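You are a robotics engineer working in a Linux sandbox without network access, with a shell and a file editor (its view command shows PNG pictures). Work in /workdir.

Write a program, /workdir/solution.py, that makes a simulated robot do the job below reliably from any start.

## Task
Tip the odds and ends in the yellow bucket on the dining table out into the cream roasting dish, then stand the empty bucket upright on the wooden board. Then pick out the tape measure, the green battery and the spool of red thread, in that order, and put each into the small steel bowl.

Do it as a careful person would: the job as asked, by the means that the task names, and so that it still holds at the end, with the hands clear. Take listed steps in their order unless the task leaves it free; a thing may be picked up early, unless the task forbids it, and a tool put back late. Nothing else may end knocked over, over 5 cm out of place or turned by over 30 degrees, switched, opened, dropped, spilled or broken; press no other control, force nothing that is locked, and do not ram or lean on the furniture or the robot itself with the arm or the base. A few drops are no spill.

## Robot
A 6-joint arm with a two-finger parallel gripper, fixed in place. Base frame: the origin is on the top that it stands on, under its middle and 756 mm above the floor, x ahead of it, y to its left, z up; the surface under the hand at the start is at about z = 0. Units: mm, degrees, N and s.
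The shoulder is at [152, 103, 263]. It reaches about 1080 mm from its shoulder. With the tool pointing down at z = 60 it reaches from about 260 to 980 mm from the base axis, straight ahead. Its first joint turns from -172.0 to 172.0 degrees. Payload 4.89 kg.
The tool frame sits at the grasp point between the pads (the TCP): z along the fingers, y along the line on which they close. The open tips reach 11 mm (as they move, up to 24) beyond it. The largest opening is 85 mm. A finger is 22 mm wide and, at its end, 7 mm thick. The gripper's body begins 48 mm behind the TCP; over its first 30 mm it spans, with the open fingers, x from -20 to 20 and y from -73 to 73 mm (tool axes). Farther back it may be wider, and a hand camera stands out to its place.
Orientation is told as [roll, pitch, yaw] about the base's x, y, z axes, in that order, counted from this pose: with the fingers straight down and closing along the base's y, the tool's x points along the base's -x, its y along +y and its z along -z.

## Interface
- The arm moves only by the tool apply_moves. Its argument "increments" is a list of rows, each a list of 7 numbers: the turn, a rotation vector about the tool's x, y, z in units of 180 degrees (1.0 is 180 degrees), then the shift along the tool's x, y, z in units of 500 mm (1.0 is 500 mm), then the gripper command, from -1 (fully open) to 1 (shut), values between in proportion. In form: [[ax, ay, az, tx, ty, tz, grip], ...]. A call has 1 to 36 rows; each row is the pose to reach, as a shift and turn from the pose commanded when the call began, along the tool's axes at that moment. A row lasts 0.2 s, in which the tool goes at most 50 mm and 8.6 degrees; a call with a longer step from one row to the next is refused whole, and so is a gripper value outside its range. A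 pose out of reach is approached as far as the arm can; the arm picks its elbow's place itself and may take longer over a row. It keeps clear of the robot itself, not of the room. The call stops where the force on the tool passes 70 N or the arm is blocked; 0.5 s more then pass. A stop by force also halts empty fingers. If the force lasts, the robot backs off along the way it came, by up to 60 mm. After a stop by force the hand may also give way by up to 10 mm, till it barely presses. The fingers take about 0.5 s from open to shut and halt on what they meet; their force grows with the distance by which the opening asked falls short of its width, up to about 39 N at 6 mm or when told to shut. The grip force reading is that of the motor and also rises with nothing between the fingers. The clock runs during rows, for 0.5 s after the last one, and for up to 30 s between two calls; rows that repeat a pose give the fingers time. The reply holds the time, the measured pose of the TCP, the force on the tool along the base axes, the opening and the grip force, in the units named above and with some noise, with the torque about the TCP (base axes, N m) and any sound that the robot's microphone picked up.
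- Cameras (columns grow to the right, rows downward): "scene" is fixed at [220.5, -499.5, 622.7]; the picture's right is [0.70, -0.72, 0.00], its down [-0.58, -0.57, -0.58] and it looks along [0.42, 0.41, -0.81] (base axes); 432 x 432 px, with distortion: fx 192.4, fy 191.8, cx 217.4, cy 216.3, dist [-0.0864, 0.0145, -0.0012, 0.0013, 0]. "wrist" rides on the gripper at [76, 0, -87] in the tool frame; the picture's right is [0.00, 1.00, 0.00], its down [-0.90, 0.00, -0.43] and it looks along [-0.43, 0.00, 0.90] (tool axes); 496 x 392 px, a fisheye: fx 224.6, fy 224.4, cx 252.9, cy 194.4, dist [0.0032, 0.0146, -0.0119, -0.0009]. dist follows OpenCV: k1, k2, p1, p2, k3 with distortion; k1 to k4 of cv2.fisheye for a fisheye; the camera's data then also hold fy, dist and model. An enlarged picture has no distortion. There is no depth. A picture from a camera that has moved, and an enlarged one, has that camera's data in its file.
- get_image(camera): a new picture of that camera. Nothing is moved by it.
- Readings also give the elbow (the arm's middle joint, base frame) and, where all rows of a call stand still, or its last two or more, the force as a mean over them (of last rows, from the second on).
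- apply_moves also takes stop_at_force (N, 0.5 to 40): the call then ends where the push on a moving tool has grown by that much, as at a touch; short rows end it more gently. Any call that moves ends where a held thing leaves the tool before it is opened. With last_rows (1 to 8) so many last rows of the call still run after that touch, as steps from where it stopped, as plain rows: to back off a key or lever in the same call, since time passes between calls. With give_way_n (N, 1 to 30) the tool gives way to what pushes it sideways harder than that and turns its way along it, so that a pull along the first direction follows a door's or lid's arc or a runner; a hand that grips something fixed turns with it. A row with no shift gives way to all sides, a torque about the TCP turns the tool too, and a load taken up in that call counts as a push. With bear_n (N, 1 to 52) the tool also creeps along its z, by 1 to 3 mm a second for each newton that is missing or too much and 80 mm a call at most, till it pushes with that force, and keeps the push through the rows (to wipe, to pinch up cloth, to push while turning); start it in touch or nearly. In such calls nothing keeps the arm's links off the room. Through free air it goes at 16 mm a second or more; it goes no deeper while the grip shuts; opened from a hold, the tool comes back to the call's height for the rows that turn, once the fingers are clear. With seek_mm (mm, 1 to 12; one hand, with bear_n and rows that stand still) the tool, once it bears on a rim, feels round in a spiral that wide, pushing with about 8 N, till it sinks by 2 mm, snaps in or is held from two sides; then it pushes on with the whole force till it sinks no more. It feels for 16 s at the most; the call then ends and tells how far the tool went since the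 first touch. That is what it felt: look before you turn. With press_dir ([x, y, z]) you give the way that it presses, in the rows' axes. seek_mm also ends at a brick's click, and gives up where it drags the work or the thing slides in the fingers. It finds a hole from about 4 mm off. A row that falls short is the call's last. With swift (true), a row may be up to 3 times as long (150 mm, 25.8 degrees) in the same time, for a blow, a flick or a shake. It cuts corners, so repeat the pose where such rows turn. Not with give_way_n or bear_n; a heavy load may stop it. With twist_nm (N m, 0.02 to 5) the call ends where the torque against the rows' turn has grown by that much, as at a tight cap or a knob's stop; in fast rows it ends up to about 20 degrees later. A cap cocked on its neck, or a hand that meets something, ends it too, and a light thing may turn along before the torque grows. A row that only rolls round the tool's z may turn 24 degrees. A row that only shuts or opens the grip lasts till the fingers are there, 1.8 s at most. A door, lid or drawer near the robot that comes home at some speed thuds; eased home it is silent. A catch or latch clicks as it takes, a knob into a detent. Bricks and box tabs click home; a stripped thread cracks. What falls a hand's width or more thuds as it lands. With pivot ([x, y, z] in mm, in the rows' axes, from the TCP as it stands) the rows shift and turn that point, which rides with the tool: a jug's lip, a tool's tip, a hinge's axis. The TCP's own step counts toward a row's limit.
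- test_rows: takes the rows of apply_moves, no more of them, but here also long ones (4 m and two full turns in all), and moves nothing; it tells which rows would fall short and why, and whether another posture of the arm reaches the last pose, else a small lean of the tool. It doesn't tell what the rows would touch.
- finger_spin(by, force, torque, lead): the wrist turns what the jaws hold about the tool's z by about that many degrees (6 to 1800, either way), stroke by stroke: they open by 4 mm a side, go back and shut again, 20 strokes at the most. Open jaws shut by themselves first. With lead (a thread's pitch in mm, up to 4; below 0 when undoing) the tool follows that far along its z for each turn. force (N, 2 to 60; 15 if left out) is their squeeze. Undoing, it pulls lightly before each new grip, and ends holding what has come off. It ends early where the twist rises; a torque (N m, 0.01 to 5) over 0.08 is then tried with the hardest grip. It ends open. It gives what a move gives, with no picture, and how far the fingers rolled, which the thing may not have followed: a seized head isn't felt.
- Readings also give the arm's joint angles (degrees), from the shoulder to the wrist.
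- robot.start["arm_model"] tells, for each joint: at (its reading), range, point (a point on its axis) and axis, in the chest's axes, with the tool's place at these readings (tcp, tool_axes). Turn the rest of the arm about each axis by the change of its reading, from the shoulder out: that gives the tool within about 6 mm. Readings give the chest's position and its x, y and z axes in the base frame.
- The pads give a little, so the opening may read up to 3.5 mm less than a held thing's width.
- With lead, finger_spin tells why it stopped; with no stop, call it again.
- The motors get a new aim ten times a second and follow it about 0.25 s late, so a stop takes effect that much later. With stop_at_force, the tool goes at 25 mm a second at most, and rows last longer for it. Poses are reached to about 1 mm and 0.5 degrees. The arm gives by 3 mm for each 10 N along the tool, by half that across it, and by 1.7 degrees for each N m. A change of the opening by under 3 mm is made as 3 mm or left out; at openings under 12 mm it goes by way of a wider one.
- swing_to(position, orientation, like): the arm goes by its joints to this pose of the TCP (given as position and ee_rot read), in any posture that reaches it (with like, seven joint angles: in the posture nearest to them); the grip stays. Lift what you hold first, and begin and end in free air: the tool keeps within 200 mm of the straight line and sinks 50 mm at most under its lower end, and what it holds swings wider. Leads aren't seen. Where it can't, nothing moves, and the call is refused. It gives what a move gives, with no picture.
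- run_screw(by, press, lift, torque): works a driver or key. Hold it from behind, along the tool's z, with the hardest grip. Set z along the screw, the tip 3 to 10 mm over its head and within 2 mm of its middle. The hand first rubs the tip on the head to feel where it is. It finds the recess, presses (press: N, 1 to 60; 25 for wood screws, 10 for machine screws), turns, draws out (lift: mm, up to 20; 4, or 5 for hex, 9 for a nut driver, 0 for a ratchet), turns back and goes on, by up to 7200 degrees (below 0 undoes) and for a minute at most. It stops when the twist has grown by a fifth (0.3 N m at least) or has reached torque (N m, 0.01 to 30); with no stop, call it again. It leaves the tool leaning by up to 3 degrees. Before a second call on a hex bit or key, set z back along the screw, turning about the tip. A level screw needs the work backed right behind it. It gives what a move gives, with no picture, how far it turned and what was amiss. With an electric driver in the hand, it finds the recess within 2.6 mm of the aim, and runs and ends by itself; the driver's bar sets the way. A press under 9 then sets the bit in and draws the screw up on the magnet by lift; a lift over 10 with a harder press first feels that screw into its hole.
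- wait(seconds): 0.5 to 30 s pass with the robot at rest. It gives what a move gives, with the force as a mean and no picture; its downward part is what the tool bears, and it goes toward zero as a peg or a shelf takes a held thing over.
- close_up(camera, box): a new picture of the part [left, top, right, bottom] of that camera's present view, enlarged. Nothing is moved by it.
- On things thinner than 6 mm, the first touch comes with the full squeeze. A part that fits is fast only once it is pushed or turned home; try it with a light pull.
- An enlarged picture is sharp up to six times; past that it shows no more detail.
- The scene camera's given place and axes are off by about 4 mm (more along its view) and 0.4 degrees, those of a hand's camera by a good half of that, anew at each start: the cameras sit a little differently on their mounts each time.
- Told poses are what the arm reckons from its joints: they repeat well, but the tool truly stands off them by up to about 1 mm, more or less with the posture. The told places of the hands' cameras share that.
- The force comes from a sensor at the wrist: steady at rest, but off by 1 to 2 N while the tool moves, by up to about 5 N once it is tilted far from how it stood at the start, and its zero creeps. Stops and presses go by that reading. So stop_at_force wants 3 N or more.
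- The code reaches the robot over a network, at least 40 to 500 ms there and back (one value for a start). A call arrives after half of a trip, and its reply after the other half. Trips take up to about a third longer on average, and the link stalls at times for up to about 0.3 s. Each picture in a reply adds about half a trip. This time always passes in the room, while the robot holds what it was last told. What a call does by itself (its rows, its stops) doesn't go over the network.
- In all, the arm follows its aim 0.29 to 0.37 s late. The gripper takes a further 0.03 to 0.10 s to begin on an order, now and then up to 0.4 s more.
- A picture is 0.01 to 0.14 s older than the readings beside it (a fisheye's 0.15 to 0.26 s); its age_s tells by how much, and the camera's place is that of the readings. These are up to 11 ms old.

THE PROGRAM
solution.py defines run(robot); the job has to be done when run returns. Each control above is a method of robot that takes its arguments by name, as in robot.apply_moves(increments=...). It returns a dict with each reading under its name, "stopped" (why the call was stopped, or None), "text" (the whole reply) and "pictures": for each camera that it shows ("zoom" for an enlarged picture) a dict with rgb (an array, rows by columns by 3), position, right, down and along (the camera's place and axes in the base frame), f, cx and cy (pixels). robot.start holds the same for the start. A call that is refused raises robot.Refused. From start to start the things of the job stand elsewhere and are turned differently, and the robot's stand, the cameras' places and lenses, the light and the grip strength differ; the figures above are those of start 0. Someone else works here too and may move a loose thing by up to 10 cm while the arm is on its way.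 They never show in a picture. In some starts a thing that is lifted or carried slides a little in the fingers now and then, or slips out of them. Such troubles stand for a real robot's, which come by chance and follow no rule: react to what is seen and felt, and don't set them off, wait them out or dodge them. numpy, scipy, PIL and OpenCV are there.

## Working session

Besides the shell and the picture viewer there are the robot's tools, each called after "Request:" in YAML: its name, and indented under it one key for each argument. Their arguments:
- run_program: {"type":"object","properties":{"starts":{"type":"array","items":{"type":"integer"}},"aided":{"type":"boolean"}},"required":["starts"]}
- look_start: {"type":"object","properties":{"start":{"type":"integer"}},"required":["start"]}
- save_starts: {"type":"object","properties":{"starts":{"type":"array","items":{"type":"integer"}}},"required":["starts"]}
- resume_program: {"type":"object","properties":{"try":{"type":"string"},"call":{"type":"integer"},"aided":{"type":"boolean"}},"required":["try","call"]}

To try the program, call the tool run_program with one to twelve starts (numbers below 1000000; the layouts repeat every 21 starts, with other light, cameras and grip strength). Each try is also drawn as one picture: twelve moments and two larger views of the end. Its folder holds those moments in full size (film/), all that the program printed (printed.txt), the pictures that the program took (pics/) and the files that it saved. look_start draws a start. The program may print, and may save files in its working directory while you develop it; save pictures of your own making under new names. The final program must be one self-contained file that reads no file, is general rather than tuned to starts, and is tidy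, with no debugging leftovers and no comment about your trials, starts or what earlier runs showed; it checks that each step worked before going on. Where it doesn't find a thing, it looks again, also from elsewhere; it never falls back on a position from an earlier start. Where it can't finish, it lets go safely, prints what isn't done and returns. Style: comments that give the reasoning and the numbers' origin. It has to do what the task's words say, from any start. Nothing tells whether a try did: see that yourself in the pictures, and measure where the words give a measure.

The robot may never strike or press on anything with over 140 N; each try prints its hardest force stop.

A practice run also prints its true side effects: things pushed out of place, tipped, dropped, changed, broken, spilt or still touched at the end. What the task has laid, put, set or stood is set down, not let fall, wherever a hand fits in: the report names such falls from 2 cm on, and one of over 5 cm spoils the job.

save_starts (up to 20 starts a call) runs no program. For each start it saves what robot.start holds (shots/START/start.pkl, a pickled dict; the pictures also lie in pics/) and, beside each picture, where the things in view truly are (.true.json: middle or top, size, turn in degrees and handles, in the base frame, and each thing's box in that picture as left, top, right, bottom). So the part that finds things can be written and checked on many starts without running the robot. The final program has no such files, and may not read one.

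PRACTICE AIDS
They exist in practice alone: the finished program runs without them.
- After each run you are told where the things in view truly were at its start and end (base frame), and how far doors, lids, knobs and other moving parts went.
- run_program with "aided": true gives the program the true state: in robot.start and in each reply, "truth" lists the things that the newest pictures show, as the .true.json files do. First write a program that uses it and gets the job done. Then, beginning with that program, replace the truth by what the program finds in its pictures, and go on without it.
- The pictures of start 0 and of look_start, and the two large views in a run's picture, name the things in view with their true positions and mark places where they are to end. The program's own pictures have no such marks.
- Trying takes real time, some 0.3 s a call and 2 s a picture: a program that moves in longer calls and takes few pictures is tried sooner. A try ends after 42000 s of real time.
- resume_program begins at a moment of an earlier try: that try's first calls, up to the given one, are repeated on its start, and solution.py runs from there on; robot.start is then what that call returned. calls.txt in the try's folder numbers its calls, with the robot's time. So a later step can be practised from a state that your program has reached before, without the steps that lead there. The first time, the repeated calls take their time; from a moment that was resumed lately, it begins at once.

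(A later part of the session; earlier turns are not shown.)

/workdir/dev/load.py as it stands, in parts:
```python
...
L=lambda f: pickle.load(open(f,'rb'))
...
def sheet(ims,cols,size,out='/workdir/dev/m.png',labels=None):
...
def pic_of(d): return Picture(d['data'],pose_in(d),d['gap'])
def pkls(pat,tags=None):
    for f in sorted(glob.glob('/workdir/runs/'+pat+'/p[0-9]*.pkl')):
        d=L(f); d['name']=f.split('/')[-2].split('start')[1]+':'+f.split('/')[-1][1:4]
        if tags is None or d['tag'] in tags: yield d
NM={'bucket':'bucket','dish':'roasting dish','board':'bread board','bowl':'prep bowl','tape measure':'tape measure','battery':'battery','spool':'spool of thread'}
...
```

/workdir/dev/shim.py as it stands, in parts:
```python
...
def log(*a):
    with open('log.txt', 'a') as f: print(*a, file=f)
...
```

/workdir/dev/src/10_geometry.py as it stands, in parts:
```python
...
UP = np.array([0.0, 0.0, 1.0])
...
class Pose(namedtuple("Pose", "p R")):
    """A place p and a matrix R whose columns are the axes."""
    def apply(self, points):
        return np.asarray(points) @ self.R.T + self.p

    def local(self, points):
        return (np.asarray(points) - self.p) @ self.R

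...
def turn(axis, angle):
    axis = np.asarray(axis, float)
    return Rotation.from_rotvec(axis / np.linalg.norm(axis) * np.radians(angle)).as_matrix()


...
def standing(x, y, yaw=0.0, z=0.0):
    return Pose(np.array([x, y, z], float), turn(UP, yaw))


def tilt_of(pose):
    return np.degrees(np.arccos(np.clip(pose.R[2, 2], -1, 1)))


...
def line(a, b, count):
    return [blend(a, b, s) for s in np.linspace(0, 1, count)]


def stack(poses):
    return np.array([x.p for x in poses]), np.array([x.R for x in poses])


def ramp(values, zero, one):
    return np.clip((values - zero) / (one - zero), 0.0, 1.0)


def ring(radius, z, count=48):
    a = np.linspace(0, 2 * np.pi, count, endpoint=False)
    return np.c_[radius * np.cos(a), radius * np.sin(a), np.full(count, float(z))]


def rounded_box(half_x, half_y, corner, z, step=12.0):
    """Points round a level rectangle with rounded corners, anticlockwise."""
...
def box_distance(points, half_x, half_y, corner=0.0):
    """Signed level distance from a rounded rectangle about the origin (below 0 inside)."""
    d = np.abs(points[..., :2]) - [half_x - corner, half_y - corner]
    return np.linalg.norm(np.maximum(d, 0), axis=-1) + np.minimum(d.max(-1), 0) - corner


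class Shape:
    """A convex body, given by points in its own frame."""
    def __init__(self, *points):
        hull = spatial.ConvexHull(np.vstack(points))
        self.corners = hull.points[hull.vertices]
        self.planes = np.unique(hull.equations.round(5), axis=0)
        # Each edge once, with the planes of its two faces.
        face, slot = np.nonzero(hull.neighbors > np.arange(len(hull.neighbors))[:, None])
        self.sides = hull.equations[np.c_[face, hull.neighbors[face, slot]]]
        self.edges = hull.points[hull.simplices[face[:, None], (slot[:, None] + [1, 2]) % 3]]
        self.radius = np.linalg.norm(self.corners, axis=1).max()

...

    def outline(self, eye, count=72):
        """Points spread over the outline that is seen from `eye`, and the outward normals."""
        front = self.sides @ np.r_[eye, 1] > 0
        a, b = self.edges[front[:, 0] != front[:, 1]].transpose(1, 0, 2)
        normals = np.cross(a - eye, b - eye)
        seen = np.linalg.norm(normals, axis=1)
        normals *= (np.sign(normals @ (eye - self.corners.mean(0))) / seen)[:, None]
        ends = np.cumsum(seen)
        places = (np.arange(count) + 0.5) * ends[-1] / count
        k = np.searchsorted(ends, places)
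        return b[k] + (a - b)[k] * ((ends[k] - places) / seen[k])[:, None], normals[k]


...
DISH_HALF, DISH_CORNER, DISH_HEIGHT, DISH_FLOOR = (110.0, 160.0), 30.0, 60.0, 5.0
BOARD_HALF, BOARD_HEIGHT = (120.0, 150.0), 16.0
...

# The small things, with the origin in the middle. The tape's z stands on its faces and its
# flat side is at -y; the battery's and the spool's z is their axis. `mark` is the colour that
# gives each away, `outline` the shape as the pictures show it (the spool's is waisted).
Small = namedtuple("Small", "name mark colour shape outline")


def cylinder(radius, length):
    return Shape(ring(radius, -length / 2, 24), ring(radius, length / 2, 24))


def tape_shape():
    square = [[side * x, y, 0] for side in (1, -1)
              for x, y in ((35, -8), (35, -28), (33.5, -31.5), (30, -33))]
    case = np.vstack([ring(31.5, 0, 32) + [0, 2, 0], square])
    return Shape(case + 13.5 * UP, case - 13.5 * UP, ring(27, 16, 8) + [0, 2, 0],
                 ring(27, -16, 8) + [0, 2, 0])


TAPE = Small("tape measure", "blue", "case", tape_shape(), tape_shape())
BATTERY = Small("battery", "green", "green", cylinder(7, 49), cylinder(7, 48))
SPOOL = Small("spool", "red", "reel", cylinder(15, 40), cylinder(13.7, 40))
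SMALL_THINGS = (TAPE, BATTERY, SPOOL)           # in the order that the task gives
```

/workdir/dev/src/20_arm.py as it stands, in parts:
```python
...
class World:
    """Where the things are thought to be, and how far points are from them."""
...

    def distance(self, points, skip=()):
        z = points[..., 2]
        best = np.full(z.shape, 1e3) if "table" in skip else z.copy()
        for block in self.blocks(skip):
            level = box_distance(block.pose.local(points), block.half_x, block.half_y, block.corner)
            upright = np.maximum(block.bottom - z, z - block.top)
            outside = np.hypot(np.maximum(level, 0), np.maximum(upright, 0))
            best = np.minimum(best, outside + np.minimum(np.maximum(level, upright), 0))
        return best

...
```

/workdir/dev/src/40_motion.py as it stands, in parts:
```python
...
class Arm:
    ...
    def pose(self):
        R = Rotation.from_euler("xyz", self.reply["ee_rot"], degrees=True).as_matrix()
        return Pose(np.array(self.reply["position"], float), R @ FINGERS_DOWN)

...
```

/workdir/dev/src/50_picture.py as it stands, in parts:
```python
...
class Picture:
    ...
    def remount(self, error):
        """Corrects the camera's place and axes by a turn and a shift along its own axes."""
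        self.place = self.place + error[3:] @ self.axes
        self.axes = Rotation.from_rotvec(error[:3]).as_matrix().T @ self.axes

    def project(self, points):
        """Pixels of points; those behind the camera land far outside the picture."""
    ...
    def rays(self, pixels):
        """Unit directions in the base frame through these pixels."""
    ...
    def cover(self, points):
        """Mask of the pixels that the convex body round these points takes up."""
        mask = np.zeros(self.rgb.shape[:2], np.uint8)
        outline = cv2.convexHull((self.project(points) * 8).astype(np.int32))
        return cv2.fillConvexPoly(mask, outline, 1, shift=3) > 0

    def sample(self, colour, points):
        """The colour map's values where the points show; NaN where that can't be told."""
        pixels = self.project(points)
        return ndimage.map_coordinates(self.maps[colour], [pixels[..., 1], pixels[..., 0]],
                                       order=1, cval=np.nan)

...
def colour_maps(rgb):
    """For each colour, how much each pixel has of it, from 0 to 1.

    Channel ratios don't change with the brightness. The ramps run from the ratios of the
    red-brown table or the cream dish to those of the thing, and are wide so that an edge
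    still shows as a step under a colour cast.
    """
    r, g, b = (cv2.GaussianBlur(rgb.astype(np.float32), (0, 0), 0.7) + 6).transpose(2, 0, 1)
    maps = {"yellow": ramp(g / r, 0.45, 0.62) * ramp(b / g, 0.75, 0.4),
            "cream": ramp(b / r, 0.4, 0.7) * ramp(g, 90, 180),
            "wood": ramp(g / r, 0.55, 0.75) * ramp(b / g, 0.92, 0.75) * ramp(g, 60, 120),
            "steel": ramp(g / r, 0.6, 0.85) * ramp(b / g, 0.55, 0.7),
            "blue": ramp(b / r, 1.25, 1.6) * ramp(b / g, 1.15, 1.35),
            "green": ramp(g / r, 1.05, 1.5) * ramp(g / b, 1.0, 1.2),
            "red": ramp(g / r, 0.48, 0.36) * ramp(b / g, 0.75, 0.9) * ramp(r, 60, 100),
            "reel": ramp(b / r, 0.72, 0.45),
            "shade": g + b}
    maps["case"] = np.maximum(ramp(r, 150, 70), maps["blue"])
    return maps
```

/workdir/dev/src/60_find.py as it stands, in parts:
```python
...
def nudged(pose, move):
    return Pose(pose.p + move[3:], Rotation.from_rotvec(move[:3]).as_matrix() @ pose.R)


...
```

View /workdir/dev/m.png

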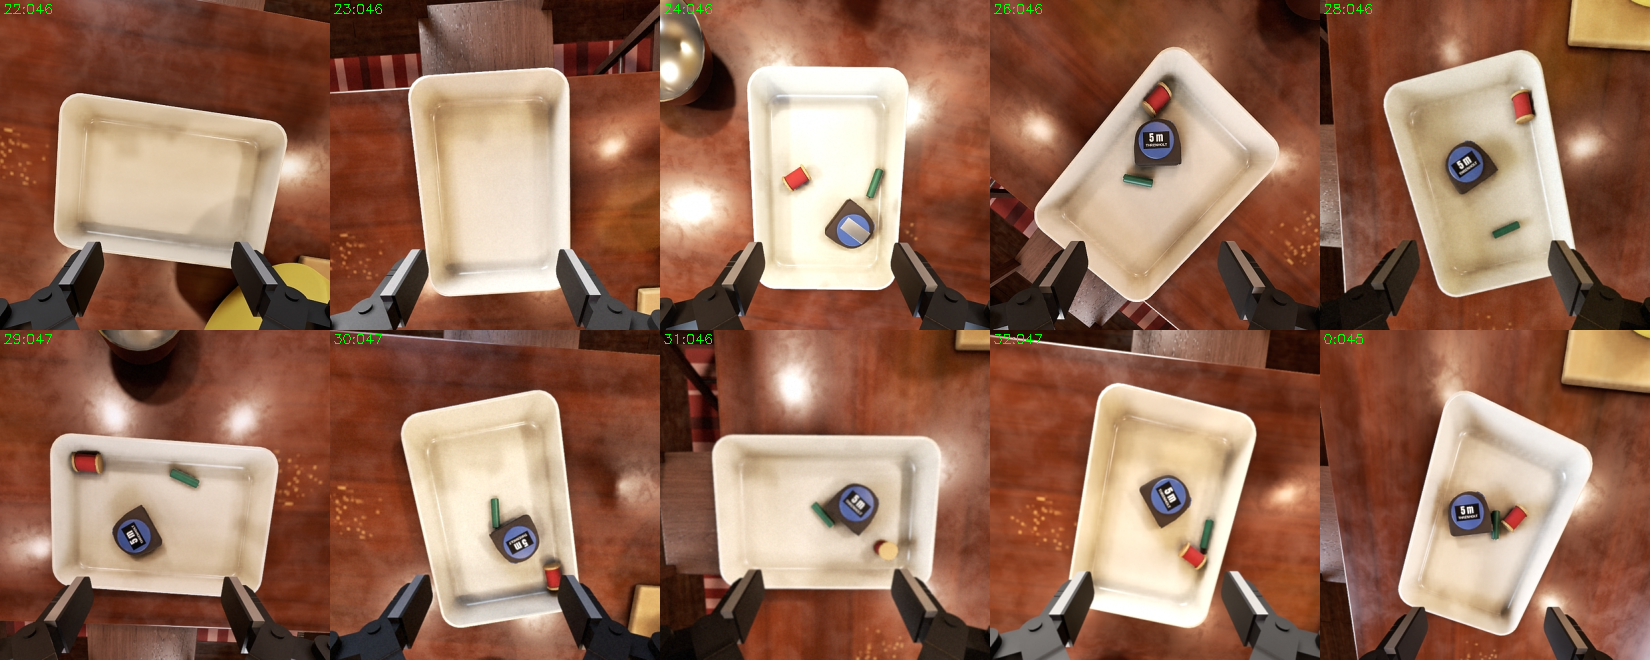

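```bash
cd /workdir; cat > dev/t2.py <<'E'
exec(open('/workdir/dev/load.py').read())
ims=[];lab=[]
np.set_printoptions(precision=2,suppress=True,linewidth=170)
for d in list(pkls('010*',('items',)))+list(pkls('009*',('items',))):
    if d['name'][:2] in('22','23'): continue
    p=pic_of(d); T=d['truth']
    if len(ims)%3==0 and len(lab) and lab[-1].split(':')[0]==d['name'].split(':')[0]: continue
    for n in ('tape measure','battery','spool of thread'):
        u,v=p.project(np.array(T[n]['centre'])).astype(int); h=44 if n[0]=='t' else 28
        ims.append(p.rgb[max(v-h,0):v+h,max(u-h,0):u+h]); lab.append(d['name'])
sheet(ims,9,185,labels=lab)
E
python3 dev/t2.py
```

```text
(no output)
```

View /workdir/dev/m.png

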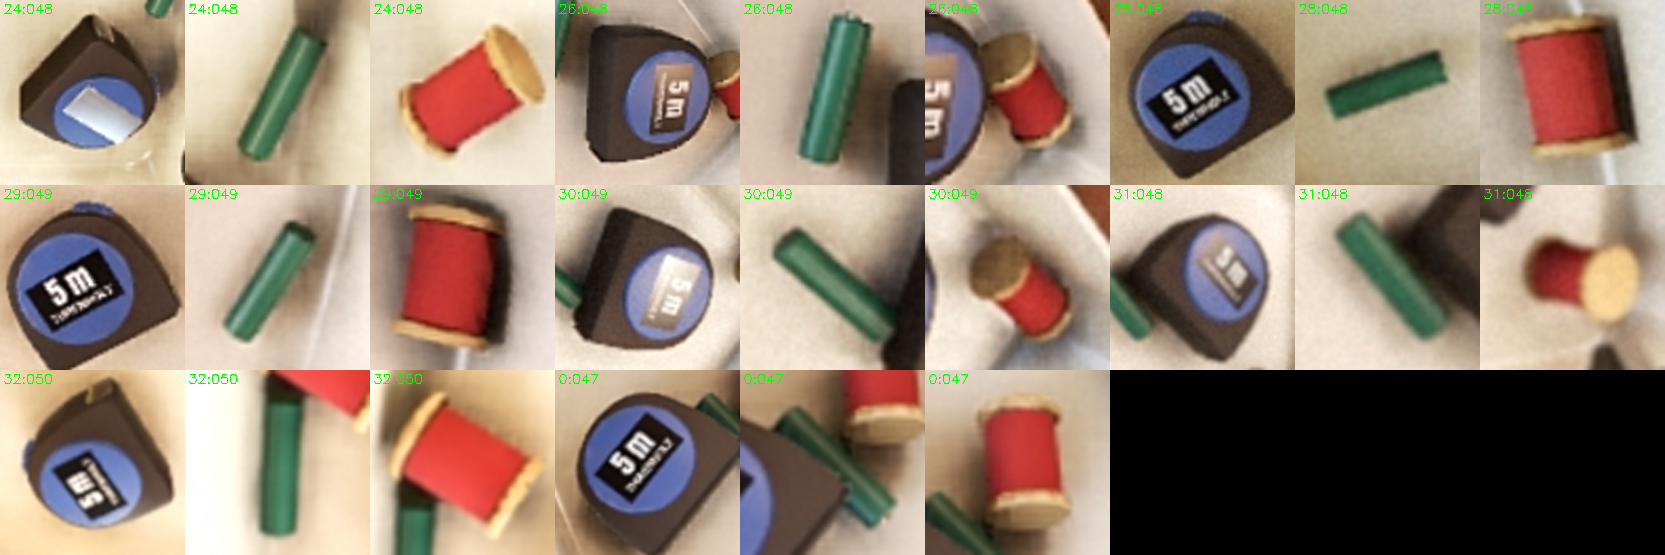

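```bash
cd /workdir; python3 - <<'E'
import re
f='dev/src/10_geometry.py'; s=open(f).read()
s=s.replace('''        self.planes = np.unique(hull.equations.round(5), axis=0)
''','''        self.planes = np.unique(hull.equations.round(5), axis=0)
        self.triangles, self.normals = hull.points[hull.simplices], hull.equations[:, :3]
''')
s=s.replace('''    def outline(self, eye, count=72):''','''    def skin(self, count):
        """Points spread evenly over the surface, and their normals scaled by the area of each."""
        a, b, c = self.triangles.transpose(1, 0, 2)
        ends = np.cumsum(np.linalg.norm(np.cross(b - a, c - a), axis=1)) / 2
        order = np.arange(count) + 0.5
        k = np.searchsorted(ends, order * ends[-1] / count)
        # Multiples of these two numbers (the R2 sequence) fill a square without clumps.
        u, v = np.sqrt(order[:, None] * 0.7548777 % 1), order[:, None] * 0.5698403 % 1
        return a[k] + u * ((b - a)[k] + v * (c - b)[k]), self.normals[k] * ends[-1] / count

    def outline(self, eye, count=72):''')
i=s.index('# The small things, with')
s=s[:i]+'''# The small things, with the origin in the middle. The tape's z stands on its faces and its
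# flat side is at -y; the battery's and the spool's z is their axis. `mark` is the colour that
# gives each away, `paint` holds a colour with the points and normals of the skin that has it,
# and `rests` the turns with which it can lie on a level floor.
Small = namedtuple("Small", "name mark shape paint rests")
LYING = turn([1, 0, 0], 90)


def cylinder(radius, length):
    return Shape(ring(radius, -length / 2, 24), ring(radius, length / 2, 24))


def painted(colour, shape, count, where):
    points, normals = shape.skin(count)
    return colour, points[where(points)], normals[where(points)]


def tape_measure():
    square = [[side * x, y, 0] for side in (1, -1)
              for x, y in ((35, -8), (35, -28), (33.5, -31.5), (30, -33))]
    case, hub = np.vstack([ring(31.5, 0, 32) + [0, 2, 0], square]), np.array([0, 2, 0])
    shape = Shape(case + 13.5 * UP, case - 13.5 * UP, ring(27, 16, 8) + hub, ring(27, -16, 8) + hub)

    def radius(points):
        return np.linalg.norm((points - hub)[:, :2], axis=1)

    # Each face has a blue disc, 50 across, whose middle is covered by a label or a clip.
    paint = [painted("case", shape, 500, lambda x: radius(x) > 22),
             painted("blue", shape, 600, lambda x: np.abs(radius(x) - 22) < 2.5)]
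    return Small("tape measure", "blue", shape, paint, [np.eye(3), LYING])


TAPE = tape_measure()
BATTERY = Small("battery", "green", cylinder(7, 49),
                [painted("green", cylinder(7, 48), 240, lambda x: np.abs(x[:, 2]) < 23.9)],
                [LYING, np.eye(3)])
SPOOL = Small("spool", "red", cylinder(15, 40),
              [painted("red", cylinder(12.7, 32), 330, lambda x: np.abs(x[:, 2]) < 15.9)],
              [LYING, np.eye(3)])
SMALL_THINGS = (TAPE, BATTERY, SPOOL)           # in the order that the task gives


'''
open(f,'w').write(s)
f='dev/src/50_picture.py'; s=open(f).read()
s=s.replace('''            "reel": ramp(b / r, 0.72, 0.45),
''','').replace('''np.maximum(ramp(r, 150, 70), maps["blue"])''','''np.maximum(ramp(r, 150, 90) * ramp(b / r, 0.35, 0.5), maps["blue"])''')
open(f,'w').write(s)
f='dev/src/20_arm.py'; s=open(f).read()
s=s.replace('''    def distance(self, points, skip=()):
        z = points''','''    def floor_at(self, point):
        """The height at which a thing comes to rest there."""
        if box_distance(self.dish.local(point), *DISH_HALF) < 0:
            return DISH_FLOOR
        return BOARD_HEIGHT if box_distance(self.board.local(point), *BOARD_HALF) < 0 else 0.0

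    def distance(self, points, skip=()):
        z = points''')
open(f,'w').write(s)
E
cat > dev/src/65_small.py <<'E'
def likeness(pictures, thing, p, R):
    """How well the thing's paint lies on its colours, for each of the poses (p, R).

    Gives the solid angle that lands on the right colour less that which lands on others, and
    the solid angle that could be judged. The first is greatest where the thing fills its patch.
    """
    gain, judged = np.zeros(len(p)), np.zeros(len(p))
    for colour, points, normals in thing.paint:
        places, faces = p[:, None] + points @ R.transpose(0, 2, 1), normals @ R.transpose(0, 2, 1)
        for picture in pictures:
            view = picture.place - places
            angle = np.einsum("ijk,ijk->ij", faces, view) / np.einsum("ijk,ijk->ij", view, view) ** 1.5
            values, front = np.full(angle.shape, np.nan), angle > 0
            values[front] = picture.sample(colour, places[front])
            gain += np.nansum(angle * (2 * values - 1), axis=1)
            judged += np.sum(angle * ~np.isnan(values), axis=1)
    return gain, judged


def settle(pictures, thing, pose, spread, floor):
    """Seeks the best pose near this one by drawing poses and closing in on the best of them.

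    `spread` is the first draw's, in degrees about and mm along the base's axes. No part of
    the thing may be more than 2 mm (the error of the camera's place) below the floor.
    """
    draws = np.random.default_rng(0)
    middle, scatter = np.zeros(6), np.diag(np.array(spread) * np.repeat([np.pi / 180, 1], 3))
    for _ in range(10):
        moves = middle + draws.standard_normal((80, 6)) @ scatter
        R = Rotation.from_rotvec(moves[:, :3]).as_matrix() @ pose.R
        lowest = pose.p[2] + moves[:, 5] + (R[:, 2] @ thing.shape.corners.T).min(1)
        moves[:, 5] += np.maximum(floor - 2 - lowest, 0)
        best = moves[np.argsort(-likeness(pictures, thing, pose.p + moves[:, 3:], R)[0])[:14]]
        # The scatter is taken about the old middle, so that it stays wide while that still moves.
        spans, ways = np.linalg.eigh((best - middle).T @ (best - middle) / len(best))
        middle, scatter = best.mean(0), (ways * np.sqrt(spans.clip(0))).T
    return nudged(pose, middle)


def marked_spots(pictures, thing, world, middle, extent):
    """Places within `extent` of middle where the thing's own colour shows, the clearest first."""
    spots = []
    for picture in pictures:
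        marked = (np.nan_to_num(picture.maps[thing.mark]) > 0.5).astype(np.uint8)
        _, _, stats, centres = cv2.connectedComponentsWithStats(cv2.dilate(marked, np.ones((3, 3))))
        for area, ray in zip(stats[1:, cv2.CC_STAT_AREA], picture.rays(centres[1:])):
            # A lying thing shows its colour some 25 mm above the table.
            length = (25 - picture.place[2]) / min(ray[2], -0.1)
            spot = picture.place + length * ray
            if np.hypot(*(spot - middle)[:2]) < extent and 70 < area * (length / picture.focal[0]) ** 2 < 6000:
                spots.append(spot)
    # Sightings from several views outvote a single one.
    spots.sort(key=lambda s: -sum(np.nansum(p.sample(thing.mark, s + ring(9, 0, 8))) for p in pictures))
    return [s for k, s in enumerate(spots) if all(np.linalg.norm(s - t) > 25 for t in spots[:k])]


def judge(pictures, thing, pose):
    gain, judged = (x[0] for x in likeness(pictures, thing, *stack([pose])))
    return Fit(pose, 0.5 + 0.5 * gain / max(judged, 1e-3), judged)


def merit(fit):
    return (2 * fit.match - 1) * fit.seen


def fit_small(pictures, thing, spot, floor):
    """The thing's pose near spot: flat on the floor, unless a free pose is clearly better."""
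    offsets = np.array([[x, y, 0] for x in (-12, 0, 12) for y in (-12, 0, 12)])
    flat = []
    for rest in thing.rests:
        height = floor - (thing.shape.corners @ rest[2]).min()
        seeds = [Pose(np.r_[spot[:2], height] + by, turn(UP, yaw) @ rest)
                 for yaw in range(0, 360, 30) for by in offsets]
        seed = seeds[likeness(pictures, thing, *stack(seeds))[0].argmax()]
        flat.append(judge(pictures, thing, settle(pictures, thing, seed, (0, 0, 15, 6, 6, 1), floor)))
    best = max(flat, key=merit)
    if len(pictures) < 2:                       # one view doesn't tell height or tilt
        return best
    free = max((judge(pictures, thing, settle(pictures, thing, f.pose, (20, 20, 20, 6, 6, 10), floor))
                for f in flat[:1 if best.match > 0.85 else 2] + [best][:best is not flat[0]]), key=merit)
    return free if merit(free) > merit(best) + 0.06 * best.seen else best


def find_small(pictures, thing, world, middle, extent):
    """The best fit of a small thing within `extent` of middle, or None."""
    fits = [fit_small(pictures, thing, spot, world.floor_at(spot))
            for spot in marked_spots(pictures, thing, world, middle, extent)[:3]]
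    return max((f for f in fits if f.match > 0.55), key=merit, default=None)


E
cat > dev/t4.py <<'E'
exec(open('/workdir/dev/load.py').read())
CAL=L('dev/cal.pkl'); ims=[]; lab=[]
def crop(p,th,pose,size=150):
    uv=p.project(pose.apply(th.shape.corners)); c=uv.mean(0); h=int(np.abs(uv-c).max()+8); s=size/(2*h)
    M=np.array([[s,0,size/2-s*c[0]],[0,s,size/2-s*c[1]]]); im=cv2.warpAffine(p.rgb,M,(size,size),flags=cv2.INTER_CUBIC)
    cv2.polylines(im,[cv2.convexHull(((uv*s+M[:,2])*8).astype(np.int32))],True,(0,255,255),1,cv2.LINE_AA,3); return im
if __name__=='__main__':
  for run in sorted(glob.glob('runs/009*')+glob.glob('runs/010*')):
    D=[d for d in pkls(run[5:],('dish','items')) if d['data'].get('model')=='fisheye']
    if not D or run[-2:] in('22','23'): continue
    P=[pic_of(d) for d in D]; T=D[-1]['truth']; w=World()
    for p in P: p.remount(CAL[run[-2:]])
    tp=lambda n: standing(*T[n]['centre'][:2],T[n]['yaw']); w.dish,w.board=tp('roasting dish'),tp('bread board')
    o=[]
    for th in SMALL_THINGS:
        t=time.time(); f=find_small(P,th,w,w.dish.p,220); tr=T[NM[th.name]]
        if f is None: o.append('none'); continue
        o.append('%s m%.2f tilt%.0f/%d %.1fs'%((f.pose.p-tr['centre']).round(1),f.match,tilt_of(f.pose),tr['tilt'],time.time()-t))
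        ims.append(crop(P[1],th,f.pose)); lab.append(run[-2:])
    print(run[-2:],*o,sep=' | ')
  sheet(ims,9,150,labels=lab)
E
python3 dev/t4.py
```

```text
t0 | [-1.5 -1.6 -0.3] m0.86 tilt0/90 0.3s | none | [-0.2 -0.1 -0.5] m0.78 tilt90/90 0.2s
24 | [-0.3 -0.9  0.8] m0.69 tilt0/90 0.7s | [-0.3 -0.3 -0.8] m0.61 tilt90/151 0.2s | [ 1.  -2.  -1.9] m0.70 tilt90/90 0.2s
26 | [-2.4  1.7 -1. ] m0.87 tilt0/90 0.3s | [-1.5  1.4 -1.7] m0.68 tilt90/126 0.2s | [-2.1 -1.8  2.9] m0.83 tilt106/90 0.6s
28 | [-0.7 -0.8 -0.1] m0.97 tilt0/90 0.3s | [ 1.5  2.4 -1.5] m0.78 tilt90/72 0.2s | [ 4.   1.8 19.4] m0.70 tilt23/90 0.2s
29 | [-1.8 -2.   1.7] m0.95 tilt0/90 0.3s | [-1.8 -1.1 -0.9] m0.64 tilt90/133 0.2s | [ 0.4 -5.   3.3] m0.83 tilt107/90 0.4s
30 | [-0.6 -0.6 -1.5] m0.78 tilt0/90 0.3s | [-1.6 -2.  -1.9] m0.64 tilt90/56 0.2s | [-1.4 -2.2  4. ] m0.78 tilt71/90 0.2s
31 | [-2.1 -2.1 -0.3] m0.84 tilt0/90 0.3s | [-0.1 -0.3 -0.9] m0.58 tilt90/135 0.2s | none
32 | [ 1.3 -2.3 -1.6] m0.76 tilt0/90 0.3s | [-0.1 -0.7 -1.2] m0.68 tilt90/131 0.2s | [ 0.9 -5.3  6.5] m0.68 tilt123/90 0.2s
```

View /workdir/dev/m.png

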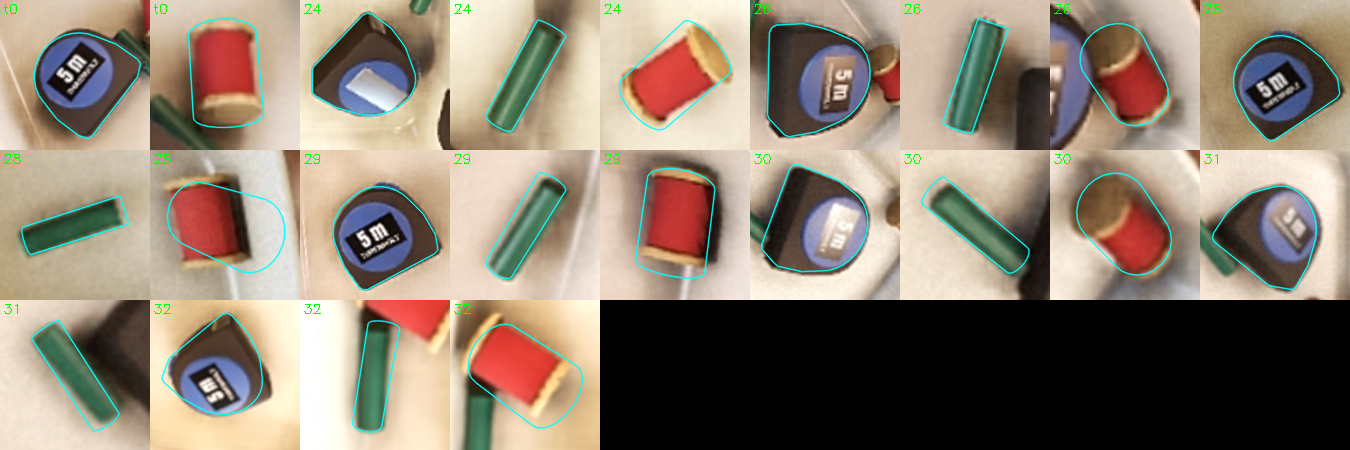

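```bash
cd /workdir; cat > dev/t2.py <<'E'
exec(open('/workdir/dev/load.py').read())
ims=[];lab=[]
np.set_printoptions(precision=2,suppress=True,linewidth=170)
for n,c in (('tape measure','case'),('battery','green'),('spool of thread','red')):
  a=[];b=[]
  for k,d in enumerate([d for d in list(pkls('010*',('zoom '+n,)))+list(pkls('009*',('zoom '+n,))) if d['name'][:2] not in('22','23')]):
    if k%2: continue
    p=pic_of(d); H=p.rgb.shape[0]; u,v=p.project(np.array(d['truth'][n]['centre'])).astype(int); h=int(H*(.38 if n[0]=='t' else .24))
    sl=np.s_[max(v-h,0):v+h,max(u-h,0):u+h]; a.append(p.rgb[sl]); b.append(p.maps[c][sl])
  ims+=a+b
sheet(ims,len(a),170)
E
python3 dev/t2.py
```

```text
(no output)
```

View /workdir/dev/m.png

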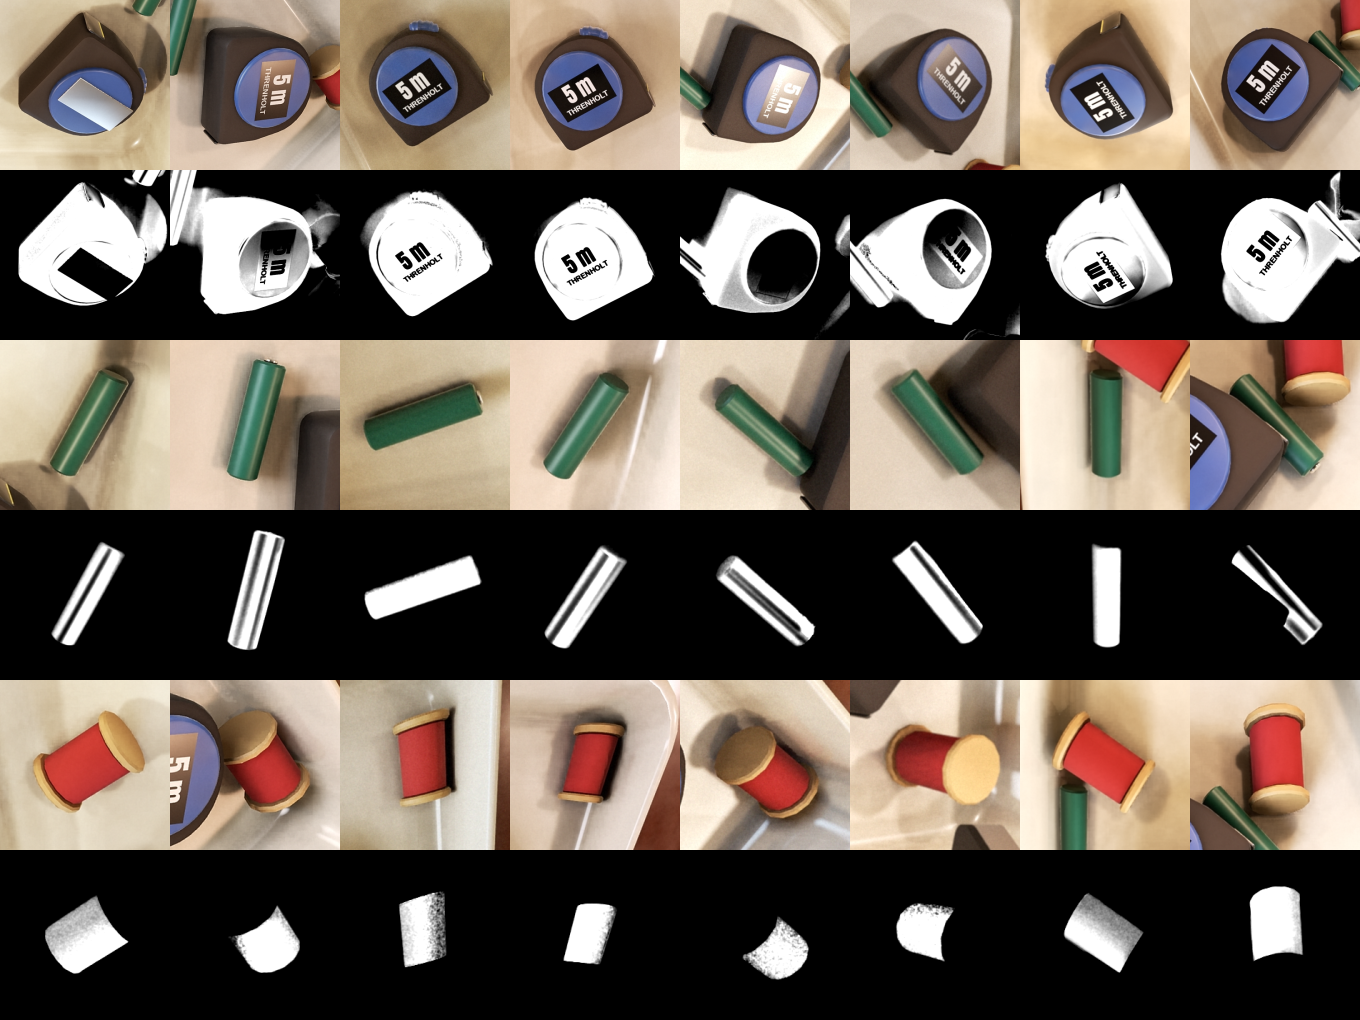

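```bash
cd /workdir; cat > dev/t2.py <<'E'
exec(open('/workdir/dev/load.py').read())
CAL=L('dev/cal.pkl'); S={k:[] for k in('case','blue','green','red','dish','table')}
rng=np.random.default_rng(0)
def px(p,pts):
    uv=p.project(pts); im=cv2.GaussianBlur(p.rgb.astype(np.float32),(0,0),1.0)+6
    return np.stack([ndimage.map_coordinates(im[...,k],[uv[:,1],uv[:,0]],order=1,cval=np.nan) for k in range(3)],1)
for run in sorted(glob.glob('runs/009*')+glob.glob('runs/010*')):
    if run[-2:] in('22','23'): continue
    for th in SMALL_THINGS:
        D=list(pkls(run[5:],('zoom '+NM[th.name],)))
        if not D: continue
        P=[pic_of(d) for d in D]; T=D[-1]['truth']
        for p in P: p.remount(CAL[run[-2:]])
        f=fit_small(P,th,np.array(T[NM[th.name]]['centre']),5.)
        print(run[-2:],th.name,(f.pose.p-T[NM[th.name]]['centre']).round(1),round(f.match,2),round(tilt_of(f.pose)),end=' | ')
        for p in P:
            for c,pts,n in th.paint:
                X=f.pose.apply(pts*(1 if c=='blue' else .97)); v=p.place-X; v/=np.linalg.norm(v,axis=1)[:,None]; N=n@f.pose.R.T; N/=np.linalg.norm(N,axis=1)[:,None]
                m=(np.sum(N*v,1)>.55)&(np.abs(pts[:,2])<(11 if c=='red' else 20))
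                if c=='case': m&=np.linalg.norm(pts[:,:2]-[0,2],axis=1)>28
                S[c].append(px(p,X[m]))
            m=np.zeros(p.rgb.shape[:2],bool)
            for t2 in SMALL_THINGS:
                c=np.array(T[NM[t2.name]]['centre']); m|=p.cover(f.pose.apply(th.shape.corners*1.12)) if t2 is th else p.cover(c+np.vstack([ring(t2.shape.radius,z) for z in(-16,16)]))
            X=np.c_[f.pose.p[:2]+rng.uniform(-45,45,(500,2)),np.full(500,5.)]; uv=p.project(X).astype(int).clip(0,m.shape[0]-1)
            S['dish'].append(px(p,X[~m[uv[:,1],uv[:,0]]]))
    print()
    for d in pkls(run[5:],('dish',)):
        if d['data'].get('model')=='fisheye': continue
        p=pic_of(d); t=d['truth']['roasting dish']; X=standing(*t['centre'][:2],t['yaw']).apply(np.vstack([rounded_box(150+k,200+k,40,0,4) for k in(0,15,30)])); S['table'].append(px(p,X))
col=dict(case=(0,0,0),blue=(0,0,255),green=(0,160,0),red=(255,0,0),dish=(220,190,0),table=(200,0,200))
ims=[]
for fx,fy,rx,ry in((lambda r,g,b:np.log(g/r),lambda r,g,b:np.log(b/g),(-2,1.5),(-1.2,1)),(lambda r,g,b:r,lambda r,g,b:b/r,(0,270),(0,1.5)),(lambda r,g,b:g,lambda r,g,b:(r-b),(0,270),(-100,200))):
    im=np.full((520,520,3),255,np.uint8)
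    for k in range(11):
        cv2.line(im,(k*52,0),(k*52,520),(225,225,225)); cv2.line(im,(0,k*52),(520,k*52),(225,225,225))
        cv2.putText(im,'%.3g'%(rx[0]+k*(rx[1]-rx[0])/10),(k*52,515),0,.35,(0,0,0)); cv2.putText(im,'%.3g'%(ry[0]+k*(ry[1]-ry[0])/10),(0,k*52+9),0,.35,(0,0,0))
    for c in('table','dish','case','blue','green','red'):
        A=np.vstack(S[c]); A=A[~np.isnan(A).any(1)]; x=(fx(*A.T)-rx[0])/(rx[1]-rx[0])*520; y=(fy(*A.T)-ry[0])/(ry[1]-ry[0])*520
        im[y.astype(int).clip(0,519),x.astype(int).clip(0,519)]=col[c]
    ims.append(im)
sheet(ims,3,520); pickle.dump(S,open('dev/cols.pkl','wb'))
E
python3 dev/t2.py
```

```text
t0 tape measure [-0.9 -1.9  1.4] 0.94 0 | t0 battery [-1.3  0.   1.3] 0.61 90 | t0 spool [-0.4  0.9 -0.9] 0.9 90 | 
24 tape measure [-1.   0.1  1.7] 0.82 0 | 24 battery [ 0.2 -0.2 -0.7] 0.66 90 | 24 spool [ 0.5 -0.9 -0.4] 0.86 90 | 

26 tape measure [-2.4  0.4 -0.6] 0.91 0 | 26 battery [-0.5  0.5  1. ] 0.73 84 | 26 spool [-0.2  1.4 -0.6] 0.84 90 | 

28 tape measure [ 0.2 -0.   0.3] 0.95 0 | 28 battery [0.8 0.7 0.3] 0.9 90 | 28 spool [-0.2  0.1 -0. ] 0.73 90 | 
29 tape measure [ 0.2 -1.7  7.1] 0.94 19 | 29 battery [-1.8 -0.7  1.2] 0.72 90 | 29 spool [-1.2 -1.9  1.3] 0.82 90 | 
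30 tape measure [-2.2 -1.3 -1.7] 0.86 0 | 30 battery [-1.  -1.6  0.2] 0.72 90 | 30 spool [ 0.5  0.8 -0.2] 0.79 90 | 
31 tape measure [-1.7 -3.1 -0.3] 0.89 0 | 31 battery [-1.3  0.4  1.3] 0.7 90 | 31 spool [-1.9  1.9  2.1] 0.78 14 | 
32 tape measure [ 1.1 -1.2  0.1] 0.82 0 | 32 battery [-1.6 -0.8 -2. ] 0.78 90 | 32 spool [-1.6  0.6 -0.5] 0.75 90 | 
```

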